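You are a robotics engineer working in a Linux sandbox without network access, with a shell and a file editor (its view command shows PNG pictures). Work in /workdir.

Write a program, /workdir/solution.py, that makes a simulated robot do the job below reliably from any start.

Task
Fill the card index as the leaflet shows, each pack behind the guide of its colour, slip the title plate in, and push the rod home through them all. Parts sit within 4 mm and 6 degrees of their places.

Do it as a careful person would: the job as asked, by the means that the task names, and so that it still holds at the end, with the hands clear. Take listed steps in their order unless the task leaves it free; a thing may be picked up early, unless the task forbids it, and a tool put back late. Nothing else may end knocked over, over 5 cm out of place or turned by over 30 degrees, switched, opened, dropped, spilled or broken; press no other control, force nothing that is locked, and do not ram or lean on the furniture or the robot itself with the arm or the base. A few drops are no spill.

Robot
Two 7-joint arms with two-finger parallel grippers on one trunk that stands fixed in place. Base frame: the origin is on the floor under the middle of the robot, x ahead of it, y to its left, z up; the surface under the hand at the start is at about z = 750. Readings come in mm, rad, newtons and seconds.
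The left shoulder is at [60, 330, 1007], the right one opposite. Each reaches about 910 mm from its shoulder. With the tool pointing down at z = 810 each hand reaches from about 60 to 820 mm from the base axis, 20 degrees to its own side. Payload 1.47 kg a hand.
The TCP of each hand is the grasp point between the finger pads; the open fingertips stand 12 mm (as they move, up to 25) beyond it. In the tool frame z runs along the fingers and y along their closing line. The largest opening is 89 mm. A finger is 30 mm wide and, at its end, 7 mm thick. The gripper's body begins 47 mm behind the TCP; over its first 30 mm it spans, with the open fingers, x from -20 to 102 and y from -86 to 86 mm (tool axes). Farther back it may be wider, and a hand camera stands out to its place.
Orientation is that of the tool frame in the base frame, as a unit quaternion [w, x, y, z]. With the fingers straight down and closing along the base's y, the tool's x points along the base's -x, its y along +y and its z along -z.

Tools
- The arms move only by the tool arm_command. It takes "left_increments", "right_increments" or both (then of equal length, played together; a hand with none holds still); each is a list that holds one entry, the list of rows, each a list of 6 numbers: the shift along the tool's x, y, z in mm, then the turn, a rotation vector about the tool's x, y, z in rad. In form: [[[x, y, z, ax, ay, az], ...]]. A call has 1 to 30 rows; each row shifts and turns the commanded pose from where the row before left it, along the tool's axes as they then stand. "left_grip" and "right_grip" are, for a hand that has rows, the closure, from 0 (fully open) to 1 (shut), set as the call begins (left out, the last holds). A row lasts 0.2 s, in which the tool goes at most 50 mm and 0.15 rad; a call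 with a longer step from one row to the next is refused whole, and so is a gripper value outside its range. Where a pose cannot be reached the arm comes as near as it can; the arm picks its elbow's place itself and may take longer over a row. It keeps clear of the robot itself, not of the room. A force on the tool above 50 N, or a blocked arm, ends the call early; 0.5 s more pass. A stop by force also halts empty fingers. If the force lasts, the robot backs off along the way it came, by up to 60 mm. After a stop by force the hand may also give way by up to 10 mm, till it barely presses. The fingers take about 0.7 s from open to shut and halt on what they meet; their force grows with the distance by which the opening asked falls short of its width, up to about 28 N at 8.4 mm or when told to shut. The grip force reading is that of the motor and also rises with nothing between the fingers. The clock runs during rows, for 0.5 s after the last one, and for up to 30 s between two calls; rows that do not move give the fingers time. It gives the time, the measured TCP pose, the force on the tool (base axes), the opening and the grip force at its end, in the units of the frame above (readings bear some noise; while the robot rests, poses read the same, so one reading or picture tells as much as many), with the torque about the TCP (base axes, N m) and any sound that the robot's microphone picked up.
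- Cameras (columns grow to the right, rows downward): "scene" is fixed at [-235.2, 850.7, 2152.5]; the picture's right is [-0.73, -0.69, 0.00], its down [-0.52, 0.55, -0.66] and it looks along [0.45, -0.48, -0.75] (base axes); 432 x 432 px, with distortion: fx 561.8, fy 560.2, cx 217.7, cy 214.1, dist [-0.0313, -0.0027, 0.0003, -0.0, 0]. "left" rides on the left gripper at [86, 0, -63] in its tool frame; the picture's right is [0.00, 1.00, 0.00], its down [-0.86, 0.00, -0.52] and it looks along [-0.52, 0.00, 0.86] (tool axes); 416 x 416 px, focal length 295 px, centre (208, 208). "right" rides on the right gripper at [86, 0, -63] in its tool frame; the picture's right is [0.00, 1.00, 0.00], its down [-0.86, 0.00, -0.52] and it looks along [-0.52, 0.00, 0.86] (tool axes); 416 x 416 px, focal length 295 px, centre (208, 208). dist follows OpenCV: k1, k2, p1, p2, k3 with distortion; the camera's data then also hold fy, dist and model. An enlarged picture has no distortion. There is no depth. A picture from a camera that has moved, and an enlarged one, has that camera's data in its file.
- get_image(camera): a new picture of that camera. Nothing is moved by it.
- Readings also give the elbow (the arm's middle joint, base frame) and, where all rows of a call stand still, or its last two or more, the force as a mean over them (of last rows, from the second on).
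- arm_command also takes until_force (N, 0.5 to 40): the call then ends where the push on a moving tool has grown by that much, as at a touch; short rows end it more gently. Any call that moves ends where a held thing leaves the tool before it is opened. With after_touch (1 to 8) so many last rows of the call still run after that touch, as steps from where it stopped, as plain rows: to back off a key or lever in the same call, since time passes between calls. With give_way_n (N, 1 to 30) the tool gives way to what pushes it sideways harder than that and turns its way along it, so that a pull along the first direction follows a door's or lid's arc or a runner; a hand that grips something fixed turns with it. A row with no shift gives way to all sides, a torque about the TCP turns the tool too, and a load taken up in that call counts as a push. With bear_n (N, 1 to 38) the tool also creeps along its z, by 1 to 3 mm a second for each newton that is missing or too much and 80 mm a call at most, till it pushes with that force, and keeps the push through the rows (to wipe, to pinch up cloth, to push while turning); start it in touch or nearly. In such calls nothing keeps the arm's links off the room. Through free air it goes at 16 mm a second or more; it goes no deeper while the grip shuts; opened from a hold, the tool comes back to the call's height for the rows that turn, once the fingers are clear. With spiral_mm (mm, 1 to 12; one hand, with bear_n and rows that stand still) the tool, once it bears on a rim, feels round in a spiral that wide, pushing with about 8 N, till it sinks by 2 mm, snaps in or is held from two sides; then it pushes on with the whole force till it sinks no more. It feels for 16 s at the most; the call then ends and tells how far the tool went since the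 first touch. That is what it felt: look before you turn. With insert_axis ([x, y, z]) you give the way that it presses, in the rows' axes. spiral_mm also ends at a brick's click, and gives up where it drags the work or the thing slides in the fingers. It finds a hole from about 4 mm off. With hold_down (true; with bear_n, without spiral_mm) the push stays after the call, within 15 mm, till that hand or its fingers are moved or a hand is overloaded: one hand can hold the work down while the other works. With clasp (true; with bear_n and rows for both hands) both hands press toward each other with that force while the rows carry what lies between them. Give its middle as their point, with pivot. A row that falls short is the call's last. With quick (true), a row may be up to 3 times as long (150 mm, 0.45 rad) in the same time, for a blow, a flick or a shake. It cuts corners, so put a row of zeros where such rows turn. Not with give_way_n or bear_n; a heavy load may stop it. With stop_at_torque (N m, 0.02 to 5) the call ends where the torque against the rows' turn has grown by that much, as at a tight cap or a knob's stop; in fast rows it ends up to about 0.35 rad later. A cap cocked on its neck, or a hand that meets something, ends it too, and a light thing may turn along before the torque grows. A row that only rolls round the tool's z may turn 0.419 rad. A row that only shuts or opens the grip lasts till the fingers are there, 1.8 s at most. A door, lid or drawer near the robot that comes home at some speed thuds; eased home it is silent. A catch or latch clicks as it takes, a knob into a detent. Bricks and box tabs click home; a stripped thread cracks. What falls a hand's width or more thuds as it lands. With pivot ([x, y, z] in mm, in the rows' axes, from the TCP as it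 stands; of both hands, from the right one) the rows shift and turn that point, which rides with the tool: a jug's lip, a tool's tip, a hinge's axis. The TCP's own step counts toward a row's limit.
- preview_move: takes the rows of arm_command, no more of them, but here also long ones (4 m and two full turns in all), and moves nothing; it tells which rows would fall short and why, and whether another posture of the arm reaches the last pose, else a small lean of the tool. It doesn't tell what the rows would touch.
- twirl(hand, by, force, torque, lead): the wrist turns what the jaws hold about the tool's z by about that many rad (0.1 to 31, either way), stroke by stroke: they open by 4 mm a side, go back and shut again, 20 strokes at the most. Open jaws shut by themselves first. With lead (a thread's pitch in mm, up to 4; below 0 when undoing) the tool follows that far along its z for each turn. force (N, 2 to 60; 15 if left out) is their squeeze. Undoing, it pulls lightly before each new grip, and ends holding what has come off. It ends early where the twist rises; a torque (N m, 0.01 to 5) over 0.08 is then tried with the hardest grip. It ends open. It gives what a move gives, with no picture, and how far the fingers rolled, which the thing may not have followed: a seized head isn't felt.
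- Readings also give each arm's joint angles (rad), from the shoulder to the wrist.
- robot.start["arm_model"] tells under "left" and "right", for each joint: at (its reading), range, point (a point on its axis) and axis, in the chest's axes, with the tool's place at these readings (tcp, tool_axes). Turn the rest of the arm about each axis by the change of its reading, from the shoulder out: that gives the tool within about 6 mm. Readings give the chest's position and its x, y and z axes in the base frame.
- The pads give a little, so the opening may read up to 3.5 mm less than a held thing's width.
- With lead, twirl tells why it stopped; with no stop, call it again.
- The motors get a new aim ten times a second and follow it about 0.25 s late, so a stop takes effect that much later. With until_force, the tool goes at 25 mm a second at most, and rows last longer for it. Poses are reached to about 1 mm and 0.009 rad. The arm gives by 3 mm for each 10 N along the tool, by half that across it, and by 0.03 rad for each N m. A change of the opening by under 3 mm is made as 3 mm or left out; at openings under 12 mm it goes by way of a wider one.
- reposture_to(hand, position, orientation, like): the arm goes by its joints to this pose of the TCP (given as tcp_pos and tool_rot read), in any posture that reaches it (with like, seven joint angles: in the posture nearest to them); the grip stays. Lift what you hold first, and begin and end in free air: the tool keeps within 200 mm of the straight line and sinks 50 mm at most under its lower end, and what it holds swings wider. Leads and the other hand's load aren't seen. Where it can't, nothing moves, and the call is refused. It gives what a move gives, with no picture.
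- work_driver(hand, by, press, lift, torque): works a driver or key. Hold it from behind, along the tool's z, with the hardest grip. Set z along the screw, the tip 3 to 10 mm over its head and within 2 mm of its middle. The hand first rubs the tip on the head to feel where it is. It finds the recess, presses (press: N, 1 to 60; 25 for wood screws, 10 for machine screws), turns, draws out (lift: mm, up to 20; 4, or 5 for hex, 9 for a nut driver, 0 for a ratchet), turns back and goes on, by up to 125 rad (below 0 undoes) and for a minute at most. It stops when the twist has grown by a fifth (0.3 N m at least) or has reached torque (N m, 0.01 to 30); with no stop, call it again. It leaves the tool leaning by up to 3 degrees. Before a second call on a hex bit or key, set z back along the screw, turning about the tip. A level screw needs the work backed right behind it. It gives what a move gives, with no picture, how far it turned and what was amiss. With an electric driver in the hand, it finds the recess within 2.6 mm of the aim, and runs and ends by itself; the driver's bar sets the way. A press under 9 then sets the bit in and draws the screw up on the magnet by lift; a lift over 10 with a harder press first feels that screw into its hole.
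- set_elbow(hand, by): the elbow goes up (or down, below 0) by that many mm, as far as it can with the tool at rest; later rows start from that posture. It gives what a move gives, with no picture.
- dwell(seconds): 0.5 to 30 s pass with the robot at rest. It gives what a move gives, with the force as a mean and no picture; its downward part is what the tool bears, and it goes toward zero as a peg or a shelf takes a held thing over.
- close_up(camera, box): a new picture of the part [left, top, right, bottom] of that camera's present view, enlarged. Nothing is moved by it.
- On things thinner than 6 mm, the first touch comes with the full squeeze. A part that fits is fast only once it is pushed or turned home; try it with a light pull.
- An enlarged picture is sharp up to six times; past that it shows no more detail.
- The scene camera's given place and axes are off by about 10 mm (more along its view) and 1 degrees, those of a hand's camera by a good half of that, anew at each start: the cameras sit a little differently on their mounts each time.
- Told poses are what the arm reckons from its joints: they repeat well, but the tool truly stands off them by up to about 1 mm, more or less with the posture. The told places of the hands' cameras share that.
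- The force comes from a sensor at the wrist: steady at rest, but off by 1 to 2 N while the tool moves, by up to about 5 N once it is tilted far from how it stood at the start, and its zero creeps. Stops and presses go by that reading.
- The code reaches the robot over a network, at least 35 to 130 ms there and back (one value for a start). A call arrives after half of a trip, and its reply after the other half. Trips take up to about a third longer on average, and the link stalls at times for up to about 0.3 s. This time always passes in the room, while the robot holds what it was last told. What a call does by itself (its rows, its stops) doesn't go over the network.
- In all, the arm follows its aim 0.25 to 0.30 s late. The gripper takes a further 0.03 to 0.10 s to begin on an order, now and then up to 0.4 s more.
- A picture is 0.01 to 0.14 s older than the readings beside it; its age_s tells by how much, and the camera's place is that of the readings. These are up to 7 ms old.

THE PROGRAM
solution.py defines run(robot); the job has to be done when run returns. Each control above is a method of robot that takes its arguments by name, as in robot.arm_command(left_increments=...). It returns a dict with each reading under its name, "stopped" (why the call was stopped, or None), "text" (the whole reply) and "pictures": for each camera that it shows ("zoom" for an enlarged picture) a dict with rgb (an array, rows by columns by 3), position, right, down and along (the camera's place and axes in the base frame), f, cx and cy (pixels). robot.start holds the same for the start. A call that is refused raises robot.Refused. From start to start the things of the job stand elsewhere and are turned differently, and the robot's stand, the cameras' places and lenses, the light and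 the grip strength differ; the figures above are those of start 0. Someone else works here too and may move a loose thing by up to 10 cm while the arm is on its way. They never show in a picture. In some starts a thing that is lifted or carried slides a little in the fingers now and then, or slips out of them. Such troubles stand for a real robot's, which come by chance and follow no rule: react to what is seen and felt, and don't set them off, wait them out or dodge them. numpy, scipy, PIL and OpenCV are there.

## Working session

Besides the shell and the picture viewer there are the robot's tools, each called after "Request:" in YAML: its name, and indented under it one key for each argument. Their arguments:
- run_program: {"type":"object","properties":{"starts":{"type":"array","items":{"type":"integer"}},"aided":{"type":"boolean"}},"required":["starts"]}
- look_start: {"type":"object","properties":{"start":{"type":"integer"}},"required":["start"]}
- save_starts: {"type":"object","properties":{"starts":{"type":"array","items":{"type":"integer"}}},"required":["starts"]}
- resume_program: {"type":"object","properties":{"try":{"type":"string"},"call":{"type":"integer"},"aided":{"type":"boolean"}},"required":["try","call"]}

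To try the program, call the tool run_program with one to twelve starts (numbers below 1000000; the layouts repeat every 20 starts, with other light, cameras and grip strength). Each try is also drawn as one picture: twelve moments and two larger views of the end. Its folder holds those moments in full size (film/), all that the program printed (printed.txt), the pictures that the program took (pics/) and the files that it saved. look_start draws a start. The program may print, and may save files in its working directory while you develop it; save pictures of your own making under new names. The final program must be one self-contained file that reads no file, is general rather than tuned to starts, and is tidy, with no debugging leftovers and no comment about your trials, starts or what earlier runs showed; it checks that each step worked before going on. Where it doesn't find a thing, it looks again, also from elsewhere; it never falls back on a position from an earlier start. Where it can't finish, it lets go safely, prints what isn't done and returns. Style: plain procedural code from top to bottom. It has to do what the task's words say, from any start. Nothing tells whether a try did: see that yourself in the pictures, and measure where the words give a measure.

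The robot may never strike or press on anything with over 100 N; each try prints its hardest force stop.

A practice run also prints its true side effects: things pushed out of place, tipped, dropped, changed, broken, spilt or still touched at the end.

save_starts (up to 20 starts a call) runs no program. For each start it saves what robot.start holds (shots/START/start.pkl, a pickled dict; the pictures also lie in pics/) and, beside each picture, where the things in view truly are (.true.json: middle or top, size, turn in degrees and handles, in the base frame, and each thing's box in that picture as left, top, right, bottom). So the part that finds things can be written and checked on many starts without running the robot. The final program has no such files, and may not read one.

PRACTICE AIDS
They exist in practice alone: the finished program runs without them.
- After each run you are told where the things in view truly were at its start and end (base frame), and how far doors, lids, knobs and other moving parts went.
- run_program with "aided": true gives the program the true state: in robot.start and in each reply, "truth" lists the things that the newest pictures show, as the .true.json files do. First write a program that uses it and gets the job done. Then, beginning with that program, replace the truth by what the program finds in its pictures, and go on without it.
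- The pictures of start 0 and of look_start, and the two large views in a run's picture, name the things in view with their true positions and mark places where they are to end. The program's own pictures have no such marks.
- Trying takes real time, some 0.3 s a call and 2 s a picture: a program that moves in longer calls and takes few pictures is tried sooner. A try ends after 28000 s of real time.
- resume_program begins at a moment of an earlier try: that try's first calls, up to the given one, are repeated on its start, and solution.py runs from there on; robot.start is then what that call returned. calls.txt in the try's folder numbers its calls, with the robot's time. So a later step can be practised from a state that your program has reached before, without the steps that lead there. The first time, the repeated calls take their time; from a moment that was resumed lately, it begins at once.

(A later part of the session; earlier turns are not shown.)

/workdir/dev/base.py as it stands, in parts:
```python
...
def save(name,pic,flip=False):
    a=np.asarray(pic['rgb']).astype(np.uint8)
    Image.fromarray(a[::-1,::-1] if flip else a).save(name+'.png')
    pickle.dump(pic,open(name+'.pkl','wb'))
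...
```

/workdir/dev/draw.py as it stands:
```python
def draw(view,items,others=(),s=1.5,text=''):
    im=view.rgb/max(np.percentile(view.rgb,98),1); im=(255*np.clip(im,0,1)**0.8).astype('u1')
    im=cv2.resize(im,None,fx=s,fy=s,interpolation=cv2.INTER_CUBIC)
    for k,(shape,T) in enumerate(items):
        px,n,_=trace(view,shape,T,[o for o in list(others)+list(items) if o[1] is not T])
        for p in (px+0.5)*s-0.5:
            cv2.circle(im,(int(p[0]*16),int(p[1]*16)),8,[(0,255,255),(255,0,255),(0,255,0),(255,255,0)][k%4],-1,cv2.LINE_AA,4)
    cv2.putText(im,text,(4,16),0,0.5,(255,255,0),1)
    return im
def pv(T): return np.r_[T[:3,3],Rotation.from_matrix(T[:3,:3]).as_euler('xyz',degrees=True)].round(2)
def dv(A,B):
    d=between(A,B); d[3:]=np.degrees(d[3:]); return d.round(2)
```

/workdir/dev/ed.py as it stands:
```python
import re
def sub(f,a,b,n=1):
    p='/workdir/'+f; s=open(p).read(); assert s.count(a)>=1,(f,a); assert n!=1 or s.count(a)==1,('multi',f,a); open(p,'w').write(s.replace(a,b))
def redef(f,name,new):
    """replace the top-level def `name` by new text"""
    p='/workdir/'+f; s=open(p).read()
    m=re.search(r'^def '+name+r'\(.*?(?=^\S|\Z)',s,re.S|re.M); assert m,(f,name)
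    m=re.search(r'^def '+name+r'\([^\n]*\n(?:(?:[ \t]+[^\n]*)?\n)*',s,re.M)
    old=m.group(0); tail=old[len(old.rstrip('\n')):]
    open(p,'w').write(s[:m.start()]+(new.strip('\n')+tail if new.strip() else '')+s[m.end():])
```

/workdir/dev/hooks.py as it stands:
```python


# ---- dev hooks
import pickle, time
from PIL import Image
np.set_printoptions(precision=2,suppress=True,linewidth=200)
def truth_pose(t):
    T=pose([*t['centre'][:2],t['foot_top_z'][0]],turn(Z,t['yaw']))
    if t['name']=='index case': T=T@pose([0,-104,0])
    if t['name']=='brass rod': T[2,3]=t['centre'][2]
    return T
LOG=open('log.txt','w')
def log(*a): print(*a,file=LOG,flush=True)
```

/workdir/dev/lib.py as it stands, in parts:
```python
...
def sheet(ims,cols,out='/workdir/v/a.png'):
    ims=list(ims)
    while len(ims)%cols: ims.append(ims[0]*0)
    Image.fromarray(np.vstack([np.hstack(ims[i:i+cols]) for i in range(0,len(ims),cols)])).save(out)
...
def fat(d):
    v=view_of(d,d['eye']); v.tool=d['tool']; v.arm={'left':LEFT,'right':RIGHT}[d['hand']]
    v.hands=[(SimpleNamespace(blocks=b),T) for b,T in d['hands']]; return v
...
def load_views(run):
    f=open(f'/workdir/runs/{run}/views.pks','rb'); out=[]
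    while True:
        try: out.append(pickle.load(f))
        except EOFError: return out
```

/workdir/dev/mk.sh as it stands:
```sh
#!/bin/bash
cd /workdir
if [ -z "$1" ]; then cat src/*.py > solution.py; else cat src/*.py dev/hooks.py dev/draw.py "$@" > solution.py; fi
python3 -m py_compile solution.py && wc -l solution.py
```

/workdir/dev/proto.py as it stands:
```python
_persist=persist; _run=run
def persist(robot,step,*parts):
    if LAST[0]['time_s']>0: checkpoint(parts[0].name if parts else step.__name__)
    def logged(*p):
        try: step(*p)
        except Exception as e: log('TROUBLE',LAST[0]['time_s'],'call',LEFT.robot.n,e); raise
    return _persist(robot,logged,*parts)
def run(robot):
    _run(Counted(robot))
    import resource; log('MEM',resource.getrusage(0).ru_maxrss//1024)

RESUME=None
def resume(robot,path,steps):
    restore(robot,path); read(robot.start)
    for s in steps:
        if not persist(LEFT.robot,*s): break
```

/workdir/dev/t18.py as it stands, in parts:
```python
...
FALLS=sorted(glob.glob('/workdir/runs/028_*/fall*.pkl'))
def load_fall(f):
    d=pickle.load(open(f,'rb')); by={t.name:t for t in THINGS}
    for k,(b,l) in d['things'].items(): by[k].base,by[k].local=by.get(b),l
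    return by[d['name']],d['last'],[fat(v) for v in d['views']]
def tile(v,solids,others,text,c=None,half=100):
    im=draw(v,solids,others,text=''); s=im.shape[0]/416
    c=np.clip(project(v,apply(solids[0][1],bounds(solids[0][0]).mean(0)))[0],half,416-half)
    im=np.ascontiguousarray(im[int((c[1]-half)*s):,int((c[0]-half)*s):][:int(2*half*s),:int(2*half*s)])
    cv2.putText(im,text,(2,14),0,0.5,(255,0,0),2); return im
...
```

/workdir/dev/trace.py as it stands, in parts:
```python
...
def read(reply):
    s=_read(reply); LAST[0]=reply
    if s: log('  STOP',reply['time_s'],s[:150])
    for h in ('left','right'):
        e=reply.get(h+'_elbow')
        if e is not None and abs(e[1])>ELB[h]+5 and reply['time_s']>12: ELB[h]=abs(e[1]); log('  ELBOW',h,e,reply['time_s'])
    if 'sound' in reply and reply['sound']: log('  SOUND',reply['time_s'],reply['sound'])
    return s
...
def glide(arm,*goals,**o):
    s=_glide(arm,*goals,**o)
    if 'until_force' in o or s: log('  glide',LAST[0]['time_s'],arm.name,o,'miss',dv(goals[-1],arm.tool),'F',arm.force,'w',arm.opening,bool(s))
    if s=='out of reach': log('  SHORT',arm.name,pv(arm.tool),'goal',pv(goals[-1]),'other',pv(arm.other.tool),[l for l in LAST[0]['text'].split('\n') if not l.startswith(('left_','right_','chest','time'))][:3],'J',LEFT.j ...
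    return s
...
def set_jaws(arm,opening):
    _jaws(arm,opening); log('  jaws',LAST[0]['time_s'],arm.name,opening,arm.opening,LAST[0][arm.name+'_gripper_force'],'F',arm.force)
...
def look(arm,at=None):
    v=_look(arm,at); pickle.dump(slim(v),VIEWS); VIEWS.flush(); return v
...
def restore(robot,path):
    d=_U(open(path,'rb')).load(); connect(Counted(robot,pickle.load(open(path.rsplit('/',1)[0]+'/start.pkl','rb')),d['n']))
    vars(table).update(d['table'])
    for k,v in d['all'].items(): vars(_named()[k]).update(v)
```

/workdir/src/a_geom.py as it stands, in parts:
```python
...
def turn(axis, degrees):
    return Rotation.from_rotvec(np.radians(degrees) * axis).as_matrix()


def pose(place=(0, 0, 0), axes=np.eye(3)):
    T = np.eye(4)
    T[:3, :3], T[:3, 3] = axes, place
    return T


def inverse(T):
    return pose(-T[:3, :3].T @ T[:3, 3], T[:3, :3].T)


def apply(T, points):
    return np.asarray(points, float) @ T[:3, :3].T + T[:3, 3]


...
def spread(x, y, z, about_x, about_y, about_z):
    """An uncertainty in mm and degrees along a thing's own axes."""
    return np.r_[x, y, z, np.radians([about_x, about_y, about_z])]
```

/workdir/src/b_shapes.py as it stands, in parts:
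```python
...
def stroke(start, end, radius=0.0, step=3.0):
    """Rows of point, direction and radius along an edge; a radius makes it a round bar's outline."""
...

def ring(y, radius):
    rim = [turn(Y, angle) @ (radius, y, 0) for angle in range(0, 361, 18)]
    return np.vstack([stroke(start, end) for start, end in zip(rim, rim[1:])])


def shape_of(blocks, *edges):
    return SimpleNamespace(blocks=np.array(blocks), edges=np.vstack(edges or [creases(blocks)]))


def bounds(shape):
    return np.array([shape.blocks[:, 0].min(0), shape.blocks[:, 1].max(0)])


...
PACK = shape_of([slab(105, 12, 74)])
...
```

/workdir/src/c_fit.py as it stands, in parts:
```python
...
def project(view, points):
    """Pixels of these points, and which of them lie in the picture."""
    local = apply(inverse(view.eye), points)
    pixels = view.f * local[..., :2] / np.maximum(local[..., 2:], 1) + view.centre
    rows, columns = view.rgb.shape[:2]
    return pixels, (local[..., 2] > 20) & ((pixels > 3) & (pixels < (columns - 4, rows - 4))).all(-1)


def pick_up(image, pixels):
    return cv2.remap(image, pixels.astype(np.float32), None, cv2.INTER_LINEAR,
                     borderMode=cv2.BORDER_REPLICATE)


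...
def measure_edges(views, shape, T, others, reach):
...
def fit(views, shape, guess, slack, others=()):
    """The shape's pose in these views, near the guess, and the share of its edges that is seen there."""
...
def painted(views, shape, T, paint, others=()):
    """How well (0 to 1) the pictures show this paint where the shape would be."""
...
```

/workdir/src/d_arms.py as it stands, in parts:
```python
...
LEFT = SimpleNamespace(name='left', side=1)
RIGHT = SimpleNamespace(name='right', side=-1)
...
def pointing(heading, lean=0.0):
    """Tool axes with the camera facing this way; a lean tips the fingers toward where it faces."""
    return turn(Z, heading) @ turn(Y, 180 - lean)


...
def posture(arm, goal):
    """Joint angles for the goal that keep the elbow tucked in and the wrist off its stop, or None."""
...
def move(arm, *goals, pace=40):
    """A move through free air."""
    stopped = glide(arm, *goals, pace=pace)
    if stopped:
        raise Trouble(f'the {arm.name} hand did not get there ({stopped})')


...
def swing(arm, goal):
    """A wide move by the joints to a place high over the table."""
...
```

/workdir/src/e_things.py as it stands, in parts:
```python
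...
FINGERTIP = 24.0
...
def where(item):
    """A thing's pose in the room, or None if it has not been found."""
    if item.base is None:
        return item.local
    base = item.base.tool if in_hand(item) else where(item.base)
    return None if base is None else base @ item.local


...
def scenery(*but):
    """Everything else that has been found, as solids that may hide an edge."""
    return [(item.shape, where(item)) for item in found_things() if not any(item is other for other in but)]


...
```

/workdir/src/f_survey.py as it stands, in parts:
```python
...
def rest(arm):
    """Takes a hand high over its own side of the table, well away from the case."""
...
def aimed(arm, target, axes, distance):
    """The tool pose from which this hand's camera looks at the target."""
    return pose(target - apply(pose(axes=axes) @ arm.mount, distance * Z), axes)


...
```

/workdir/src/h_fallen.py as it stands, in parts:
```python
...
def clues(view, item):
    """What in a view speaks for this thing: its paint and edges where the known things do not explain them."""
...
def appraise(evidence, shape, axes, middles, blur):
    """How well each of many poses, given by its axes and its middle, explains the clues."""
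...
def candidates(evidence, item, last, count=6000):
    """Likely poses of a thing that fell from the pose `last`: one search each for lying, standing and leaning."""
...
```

View /workdir/v/a.png

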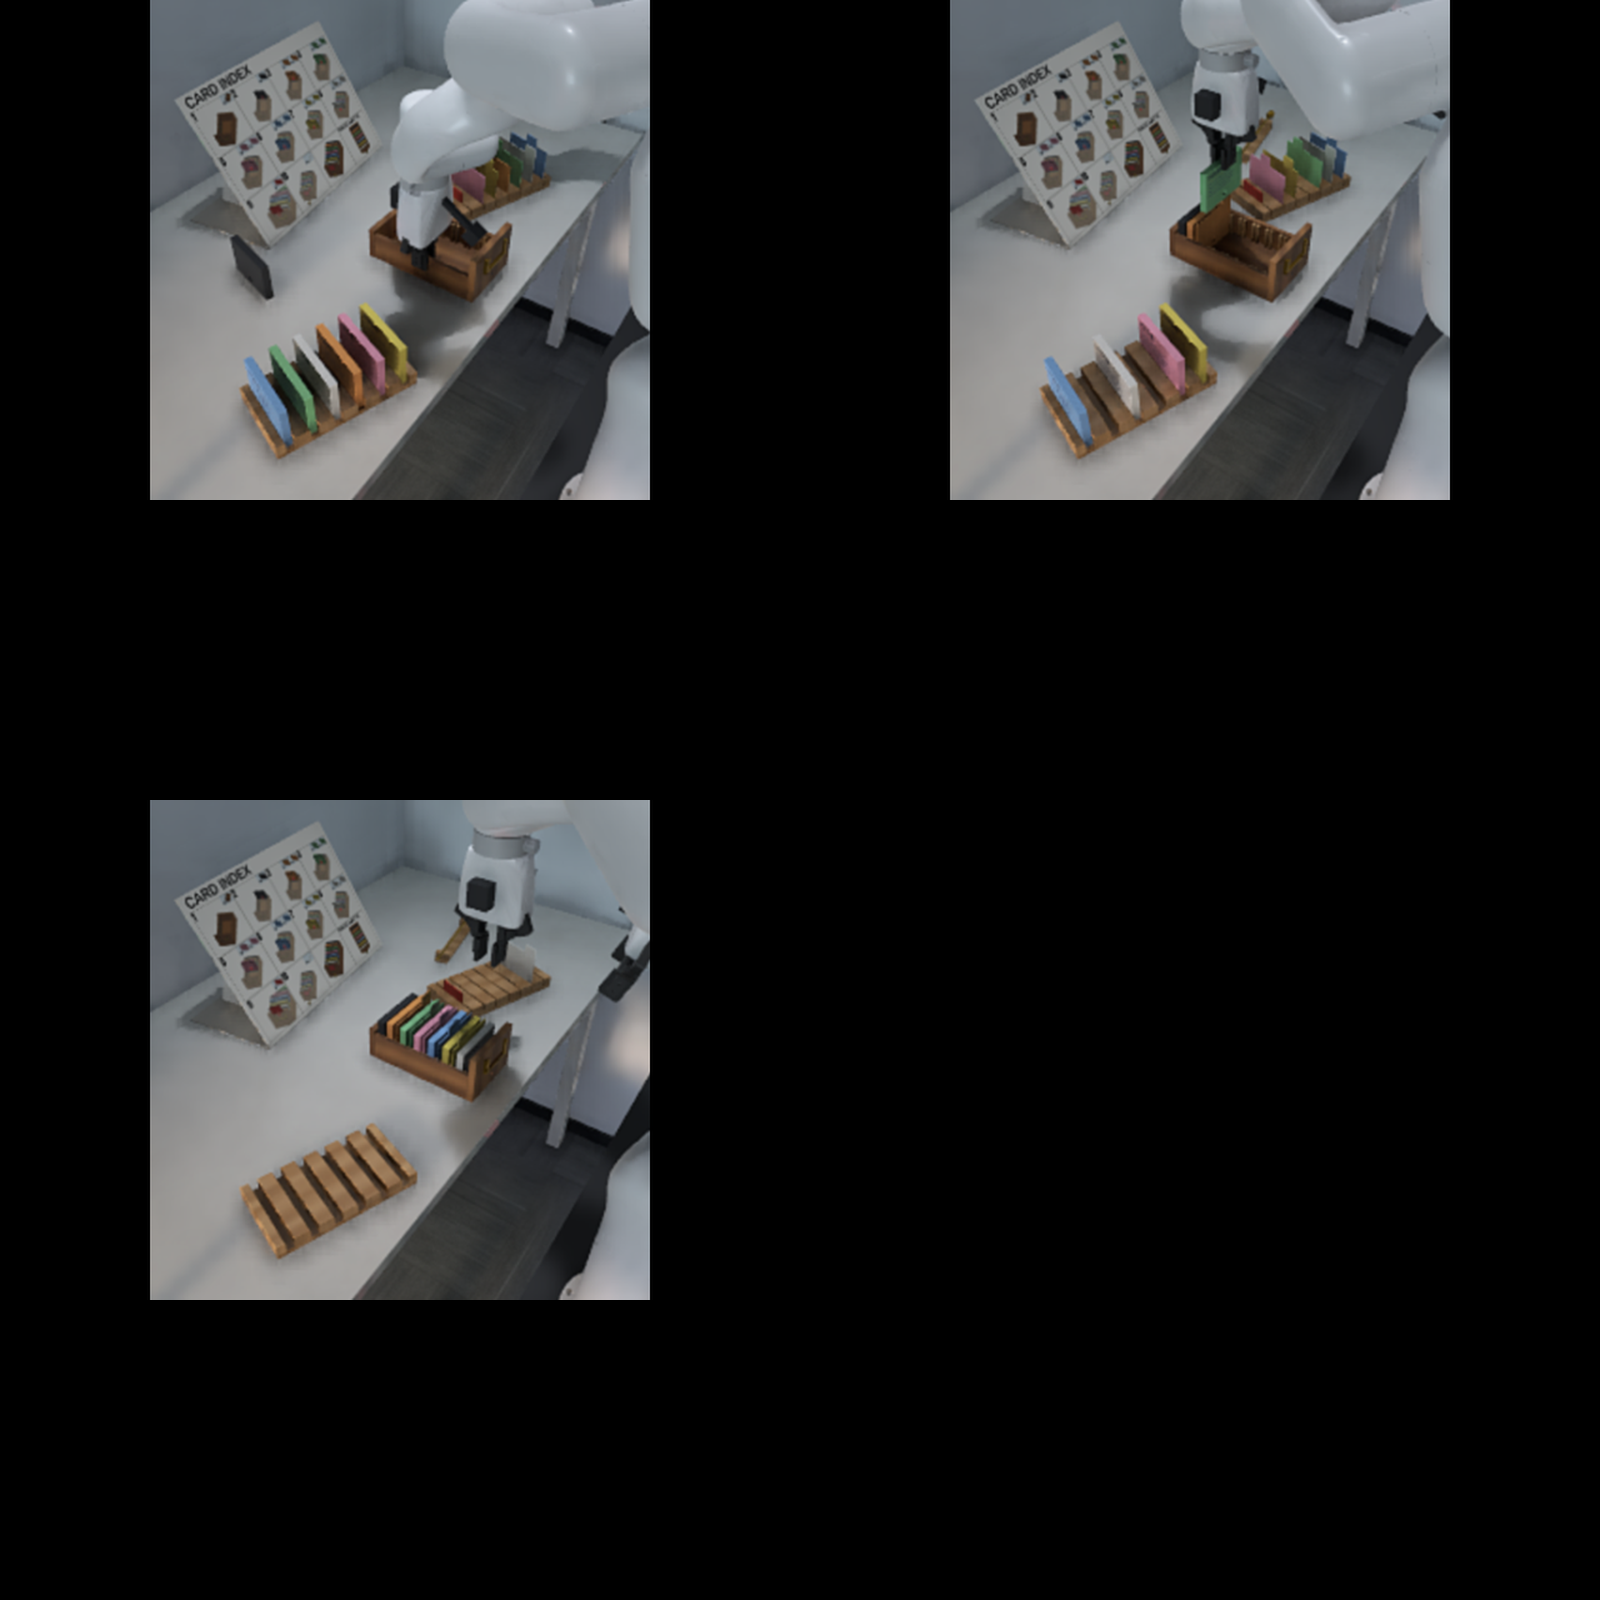

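```bash
cd /workdir && cat > /tmp/e1.py <<'E'
def run(robot):
    restore(robot,'/workdir/runs/028_start201/cp45.pkl'); read(robot.start)
    rest(LEFT); rest(RIGHT)
    P=np.array([470,-60,1030.])
    swing(RIGHT,pose(P,pointing(90)))
    swing(LEFT,aimed(LEFT,P+(0,0,60),pointing(-90,75),330))
    for w in (89,77,40,26,0):
        set_jaws(RIGHT,w); look(LEFT)
    move(RIGHT,pose(P,pointing(180)))
    for w in (0,77):
        set_jaws(RIGHT,w); look(LEFT)
    rest(LEFT); rest(RIGHT)
    # edge grip on the right, top grip on the left: how near may they come?
    for lean in (0,20,40):
        C=pose((470,0,980),turn(X,-45)@turn(Z,0))   # card frame: z up toward the left hand
        g1=pose((-37,0,37),np.array([[-1,0,0],[0,0,1],[0,1,0]]).T@turn(Z,0))
        g1=pose((-37,-14,37),np.column_stack([-X,Z,Y]))
        g2=pose((3,0,63),pointing(180,lean))@pose(-FINGERTIP*Z)
        log('det',np.linalg.det(g1[:3,:3]),posture(RIGHT,C@g1),posture(LEFT,C@g2))
        set_jaws(RIGHT,74); set_jaws(LEFT,26)
        swing(RIGHT,C@g1); swing(LEFT,C@g2@pose(-100*Z))
        s=glide(LEFT,C@g2,pace=5,until_force=4); log('lean',lean,s,dv(C@g2,LEFT.tool),dv(C@g1,RIGHT.tool),LAST[0]['text'][:300])
        Image.fromarray(robot.close_up(camera='scene',box=[120,120,330,330])['pictures']['zoom']['rgb']).save(f'h{lean}.png'); look(LEFT); look(RIGHT)
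        glide(LEFT,C@g2@pose(-100*Z))
E
dev/mk.sh dev/trace.py dev/proto.py /tmp/e1.py
```

```text
1398 solution.py
```

Request:
resume_program:
  try: "028_start201"
  call: 45

```text
start 201: the program crashed; ended at 104 s after 31 calls; force stops 0; side effects: none; picture: runs/029_start201/film.png
truly, at the start (base frame, mm): index case middle [645.0, -36.0, 794.0], turned -167.0 degrees; index pack middle [560.0, 269.0, 795.0], turned 2.0 degrees; tab guide middle [474.0, -383.0, 805.0], turned -10.0 degrees; index pack middle [563.0, 161.0, 795.0], turned 2.0 degrees; tab guide middle [491.0, -288.0, 805.0], turned -10.0 degrees; index pack middle [558.0, 341.0, 795.0], turned 2.0 degrees; tab guide middle [469.0, -415.0, 805.0], turned -10.0 degrees; index pack middle [562.0, 197.0, 795.0], turned 2.0 degrees; tab guide middle [497.0, -257.0, 805.0], turned -10.0 degrees; index pack middle [559.0, 305.0, 795.0], turned 2.0 degrees; tab guide middle [480.0, -352.0, 805.0], turned -10.0 degrees; index pack middle [561.0, 233.0, 795.0], turned 2.0 degrees; tab guide middle [485.0, -320.0, 805.0], turned -10.0 degrees; back stop middle [698.0, 215.0, 785.0], turned -30.0 degrees; title plate middle [502.0, -225.0, 778.0], turned -10.0 degrees; brass rod middle [705.0, -320.0, 770.0], turned 18.0 degrees
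truly, at the end (base frame, mm): index case middle [645.0, -36.0, 794.0], turned -167.0 degrees; index pack middle [560.0, 269.0, 795.0], turned 2.0 degrees; tab guide middle [474.0, -383.0, 805.0], turned -10.0 degrees; index pack middle [563.0, 161.0, 795.0], turned 2.0 degrees; tab guide middle [491.0, -288.0, 805.0], turned -10.0 degrees; index pack middle [558.0, 341.0, 795.0], turned 2.0 degrees; tab guide middle [469.0, -415.0, 805.0], turned -10.0 degrees; index pack middle [562.0, 197.0, 795.0], turned 2.0 degrees; tab guide middle [497.0, -257.0, 805.0], turned -10.0 degrees; index pack middle [559.0, 305.0, 795.0], turned 2.0 degrees; tab guide middle [480.0, -352.0, 805.0], turned -10.0 degrees; index pack middle [561.0, 233.0, 795.0], turned 2.0 degrees; tab guide middle [485.0, -320.0, 805.0], turned -10.0 degrees; back stop middle [698.0, 215.0, 785.0], turned -30.0 degrees; title plate middle [502.0, -225.0, 778.0], turned -10.0 degrees; brass rod middle [705.0, -320.0, 770.0], turned 18.0 degrees
Traceback (most recent call last):
  File "solution.py", line 1395, in run
    swing(RIGHT,C@g1); swing(LEFT,C@g2@pose(-100*Z))
    ~~~~~^^^^^^^^^^^^
  File "solution.py", line 526, in swing
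    raise Trouble(f'out of the {arm.name} arm\'s reach')
<run_path>.Trouble: out of the right arm's reach
```

```bash
cd /workdir && tail -5 runs/029_start201/log.txt; cat > /tmp/v1.py <<'E'
exec(open('/workdir/dev/lib.py').read())
V=[fat(d) for d in load_views('029_start201')]
ims=[]
for v in V:
    T=v.hands[1][1]
    # rectify onto the plane through the tool's axis facing the camera
    e=apply(inverse(T),v.eye[:3,3]); ax=0 if abs(e[0])>abs(e[1]) else 1
    u,w=np.meshgrid(np.arange(-120,120,.5),np.arange(-250,50,.5))
    P=np.dstack([u*(ax==1),u*(ax==0),w])
    im=pick_up(v.rgb,project(v,apply(T,P))[0]); im=(255*np.clip(im/np.percentile(im,98),0,1)**.55).astype('u1')
    for k in range(-120,120,20): im[:,int((k+120)*2)]=im[:,int((k+120)*2)]*.6+np.array([100,0,0])
    for k in range(-240,50,20): im[int((k+250)*2)]=im[int((k+250)*2)]*.6+np.array([100*(k!=0),100*(k==0),0])
    ims.append(im); print(e.round())
sheet([ims[k] for k in (1,3,4,6)],4)
r=pickle.load(open('/workdir/runs/028_start201/start.pkl','rb'))
print(r['arm_model']['left'])
E
python3 /tmp/v1.py
```

```text
  jaws 93.4 right 0 0.0 18.8 F [-0.1 -0.1 -0.5]
  jaws 96.2 right 77 77.2 0.0 F [-0.1  0.  -0.6]
det 1.0 None [ 0.29 -0.14  0.    2.16  0.89  1.05 -0.15]
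  jaws 102.3 right 74 74.4 0.0 F [ 0.  -0.1 -0.1]
  jaws 103.7 left 26 26.8 0.0 F [ 0.  -0.2 -0.3]
[-318.   -0.   28.]
[-318.   -0.   28.]
[-318.   -0.   28.]
[-318.   -0.   28.]
[-318.   -0.   28.]
[   0. -318.   29.]
[   0. -318.   29.]
{'at': [0.46984, -0.11938, 0.02827, 2.04605, 0.00384, 1.21423, -2.64452], 'range': [[-3.05433, 3.05433], [-2.02458, 2.05949], [-3.05433, 3.05433], [-0.05236, 3.15905], [-3.05433, 3.05433], [-1.65806, 3.10669], [-3.05433, 3.05433]], 'point': [[60.0, 330.0, 0.0], [60.0, 330.0, 0.0], [28.9, 345.8, 290.9], [74.7, 320.9, 297.2], [380.5, 154.8, 250.5], [380.5, 154.8, 250.5], [447.4, 118.5, 153.6]], 'axis': [[0.0, 0.0, -1.0], [0.4528, 0.8916, 0.0], [0.1062, -0.0539, -0.9929], [0.4777, 0.8785, 0.0034], [-0.8241, 0.4467, 0.3483], [0.4765, 0.8792, -0.0002], [-0.0006, 0.0005, 1.0]], 'slides': [False, False, False, False, False, False, False], 'tcp': [447.5, 118.4, 3.8], 'tool_axes': [[-1.0, -0.0004, -0.0006], [-0.0004, 1.0, -0.0005], [0.0006, -0.0005, -1.0]]}
```

View /workdir/v/a.png

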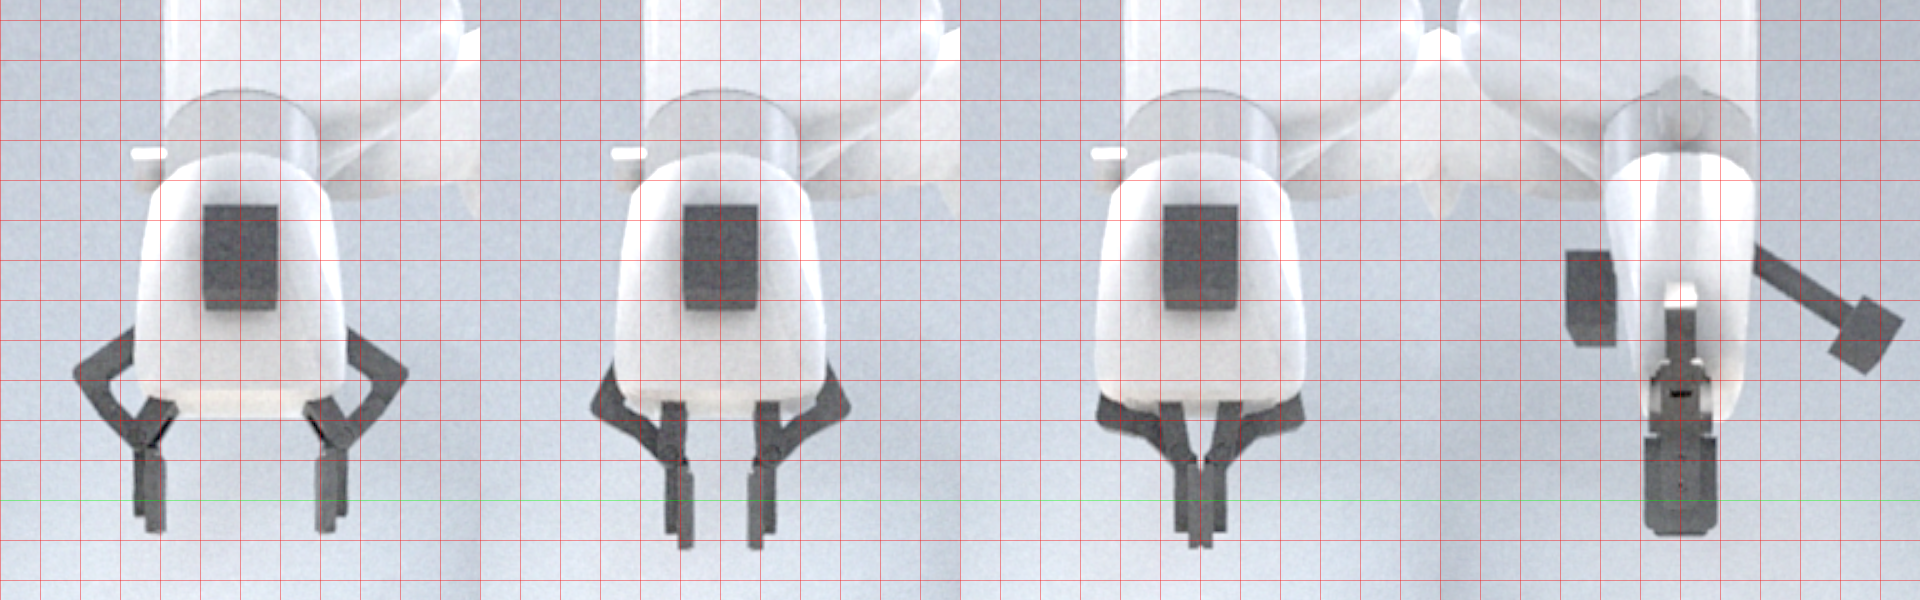

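```bash
cd /workdir && python3 - <<'E'
exec(open('dev/ed.py').read())
sub('src/b_shapes.py','''def ring(y, radius):
    rim = [turn(Y, angle) @ (radius, y, 0) for angle in range(0, 361, 18)]''','''def ring(y, radius, z=0.0):
    rim = [turn(Y, angle) @ (radius, y, 0) + z * Z for angle in range(0, 361, 18)]''')
open('src/h_fallen.py','a').write('''

def markings(item):
    """The shape with its hole and its print, which tell its top from its foot and its front from its back."""
    (_, front, _), (right, back, top) = item.shape.blocks[0]
    holes = [ring(y, 4.75, 12) for y in (front, back) if item is not plate and item is not rod]
    heights = (18, 22) if item is plate else (30, 37, 44, 62) if item.shape is PACK else ()
    lines = [stroke((-0.7 * right, front, z), (0.4 * right, front, z), step=6) for z in heights]
    return shape_of(item.shape.blocks, item.shape.edges, *holes, *lines)


def right_way_round(views, item, T, last):
    """Of the four ways a thing can fill an outline, the one that the views show, or else the nearest to `last`."""
    middle, options = pose(item.shape.blocks[0].mean(0) * Z), []
    for flip in (np.eye(3), turn(X, 180), turn(Y, 180), turn(Z, 180)):
        flipped = T @ middle @ pose(axes=flip) @ inverse(middle)
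        found = measure_edges(views, markings(item), flipped, scenery(item), 2)
        shown = (found[1].max(1) - 0.55).sum() if found else 0
        options.append((shown + np.diag(flipped[:3, :3].T @ last[:3, :3]) @ (2, 0, 1), flipped))
    SC[:] = [o[0] for o in options]
    return max(options, key=lambda option: option[0])[1]
SC=[]
''')
E
cat > dev/t19.py <<'E'
exec(open('/workdir/dev/t18.py').read().split("if __name__")[0])
import os
cache=pickle.load(open('/tmp/c19.pkl','rb')) if os.path.exists('/tmp/c19.pkl') else {}
ims=[]; out={}
for k,f in enumerate(FALLS):
    part,last,V=load_fall(f)
    if k not in cache:
        ev=[clues(v,part) for v in V]
        C=candidates(ev,part,last); m=bounds(part.shape).mean(0)
        sc=appraise(ev,part.shape,np.array([T[:3,:3] for T in C]),np.array([apply(T,m) for T in C]),1.2)
        cache[k]=fit(V,part.shape,C[sc.argmax()],spread(3,3,3,3,3,3),scenery(part))[0]
    T=right_way_round(V,part,cache[k],last); s=np.sort(SC)[::-1]
    T,q=fit(V,part.shape,T,spread(2,2,2,2,2,2),scenery(part)); out[k]=T
    print(k,part.name,(s-s[0]).round(),round(q,2),round(painted(V,part.shape,T,part.paint,scenery(part)),2),'up',T[2,:3].round(2))
    v=max(V,key=lambda v:abs(T[:3,1]@v.eye[:3,2]))
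    ims.append(tile(v,[(markings(part),T)],scenery(part),f'{k} {part.name} {q:.2f}',half=85))
pickle.dump(cache,open('/tmp/c19.pkl','wb')); pickle.dump(out,open('/workdir/dev/falls.pkl','wb'))
sheet(ims,7)
E
python3 dev/t19.py
```

```text
0 green pack [  0. -11. -17. -19.] 0.76 0.56 up [ 0.  0. -1.]
1 green guide [   0.  -96. -101. -112.] 0.63 0.82 up [-0.63  0.46  0.62]
2 blue guide [  0. -66. -70. -78.] 0.61 0.76 up [ 0.   -0.02  1.  ]
3 grey pack [  0.  -7. -16. -20.] 0.74 0.63 up [-0.    0.01 -1.  ]
4 back stop [  0.  -4. -27. -31.] 0.86 0.87 up [0.   0.01 1.  ]
5 orange pack [  0.  -0. -17. -29.] 0.87 0.77 up [-0.   -0.01  1.  ]
6 green guide [   0.  -84. -121. -143.] 0.72 0.76 up [-0.   -0.64  0.77]
7 pink pack [  0. -49. -66. -87.] 0.79 0.51 up [-0.38 -0.93  0.  ]
8 yellow guide [   0.  -50. -111. -111.] 0.7 0.76 up [-0.44 -0.49  0.76]
9 orange guide [   0. -108. -139. -189.] 0.8 0.79 up [-0.24  0.97 -0.02]
10 blue pack [  0.  -1. -10. -26.] 0.81 0.77 up [ 0.   -0.01  1.  ]
11 yellow guide [   0. -101. -158. -161.] 0.69 0.63 up [ 0.01 -0.94  0.34]
12 grey pack [  0.  -1.  -7. -19.] 0.67 0.4 up [0.   0.07 1.  ]
13 orange pack [  0.  -2. -44. -59.] 0.82 0.85 up [-0. -0.  1.]
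14 green pack [  0. -16. -17. -22.] 0.46 0.46 up [-0.04  0.21  0.98]
15 green guide [  0. -62. -66. -68.] 0.67 0.66 up [-0.  0.  1.]
16 back stop [  0.  -2. -66. -68.] 0.79 0.79 up [-0.   -1.   -0.02]
17 orange pack [  0. -39. -75. -96.] 0.92 0.5 up [-0.36 -0.93  0.04]
18 orange guide [   0.  -36.  -83. -118.] 0.83 0.78 up [ 0.03 -0.92 -0.39]
19 green pack [  0. -25. -29. -41.] 0.81 0.77 up [-0.14  0.03  0.99]
20 back stop [  0.  -4. -40. -44.] 0.81 0.75 up [ 0.   -1.   -0.02]
21 green guide [  0. -54. -58. -66.] 0.69 0.71 up [ 0.   -0.02  1.  ]
22 pink pack [  0.  -2. -15. -24.] 0.82 0.69 up [ 0.   -0.01  1.  ]
23 yellow pack [  0.  -3. -28. -32.] 0.77 0.58 up [0.46 0.01 0.89]
24 orange guide [   0.  -67. -125. -135.] 0.74 0.72 up [-0.14 -0.92  0.36]
25 green pack [  0. -42. -66. -88.] 0.77 0.68 up [-0.   -1.   -0.01]
26 blue pack [  0. -41. -75. -85.] 0.84 0.7 up [-0.   -1.    0.01]
27 yellow pack [  0. -16. -29. -35.] 0.76 0.61 up [0.49 0.   0.87]
28 back stop [  0.  -4. -45. -49.] 0.73 0.85 up [-0.01  0.01  1.  ]
29 green guide [  0. -48. -52. -78.] 0.69 0.7 up [0. 0. 1.]
30 blue pack [  0.  -4. -17. -35.] 0.83 0.81 up [ 0. -0.  1.]
31 grey pack [  0. -33. -35. -59.] 0.63 0.78 up [ 0. -0.  1.]
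32 grey guide [  0. -46. -47. -81.] 0.67 0.69 up [-0.46  0.    0.89]
```

View /workdir/v/a.png

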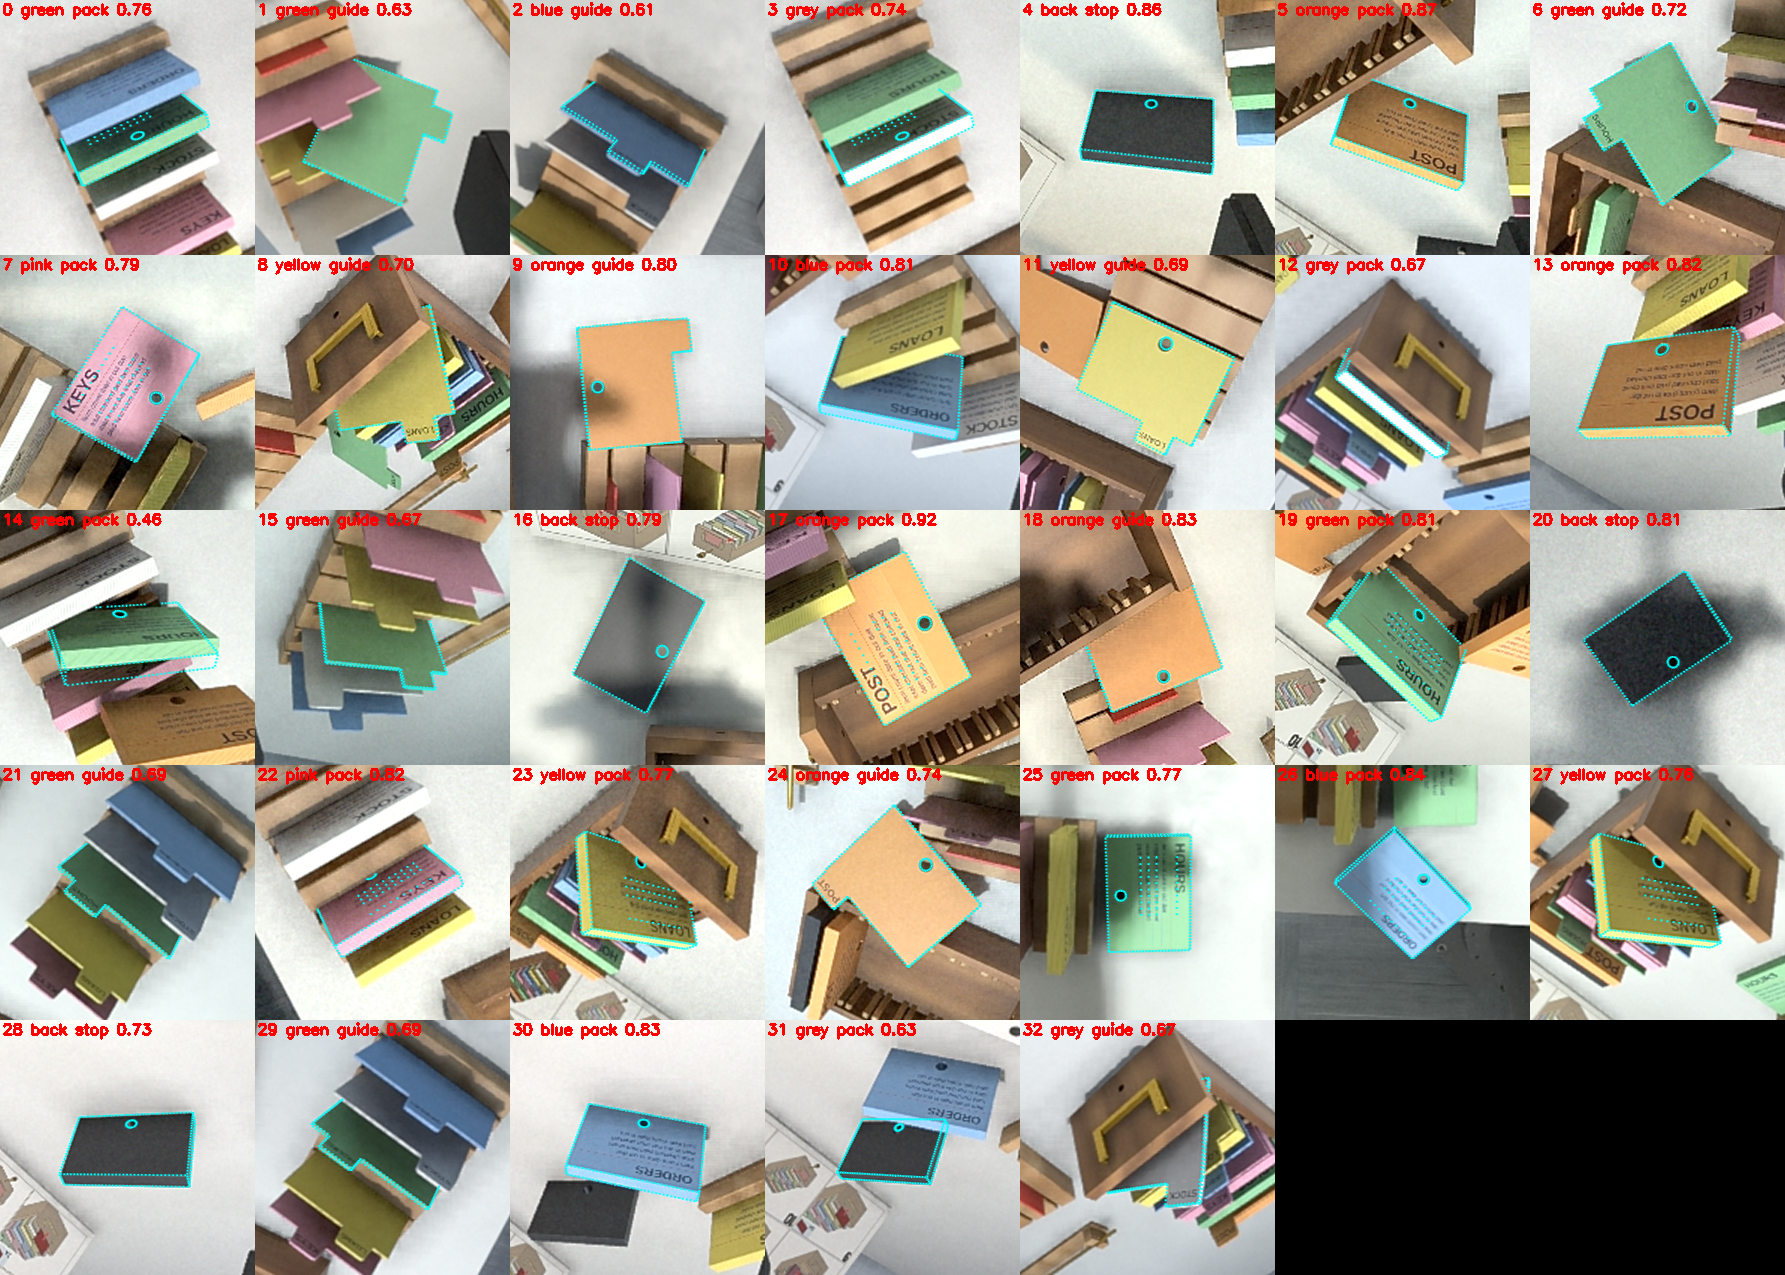

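```bash
cd /workdir && cat > /tmp/v2.py <<'E'
exec(open('/workdir/dev/t18.py').read().split("if __name__")[0])
P=pickle.load(open('/workdir/dev/falls.pkl','rb')); ims=[]
for k,sel in ((5,None),(30,None),(15,plate),(21,plate)):
    part,last,V=load_fall(FALLS[k]); T=P[k]
    if sel: part=sel; T=where(sel)
    for side in (-1,1):
        v=max(V,key=lambda v:side*apply(inverse(T),v.eye[:3,3])[1])
        u,w=np.meshgrid(np.arange(-60,60,.4)*-side,np.arange(85,-5,-.4))
        im=pick_up(v.rgb,project(v,apply(T,np.dstack([u,0*u+side*part.thickness/2,w])))[0]); ims.append((255*np.clip(im/np.percentile(im,98),0,1)**.7).astype('u1'))
sheet(ims,4)
E
python3 /tmp/v2.py
```

```text
(no output)
```

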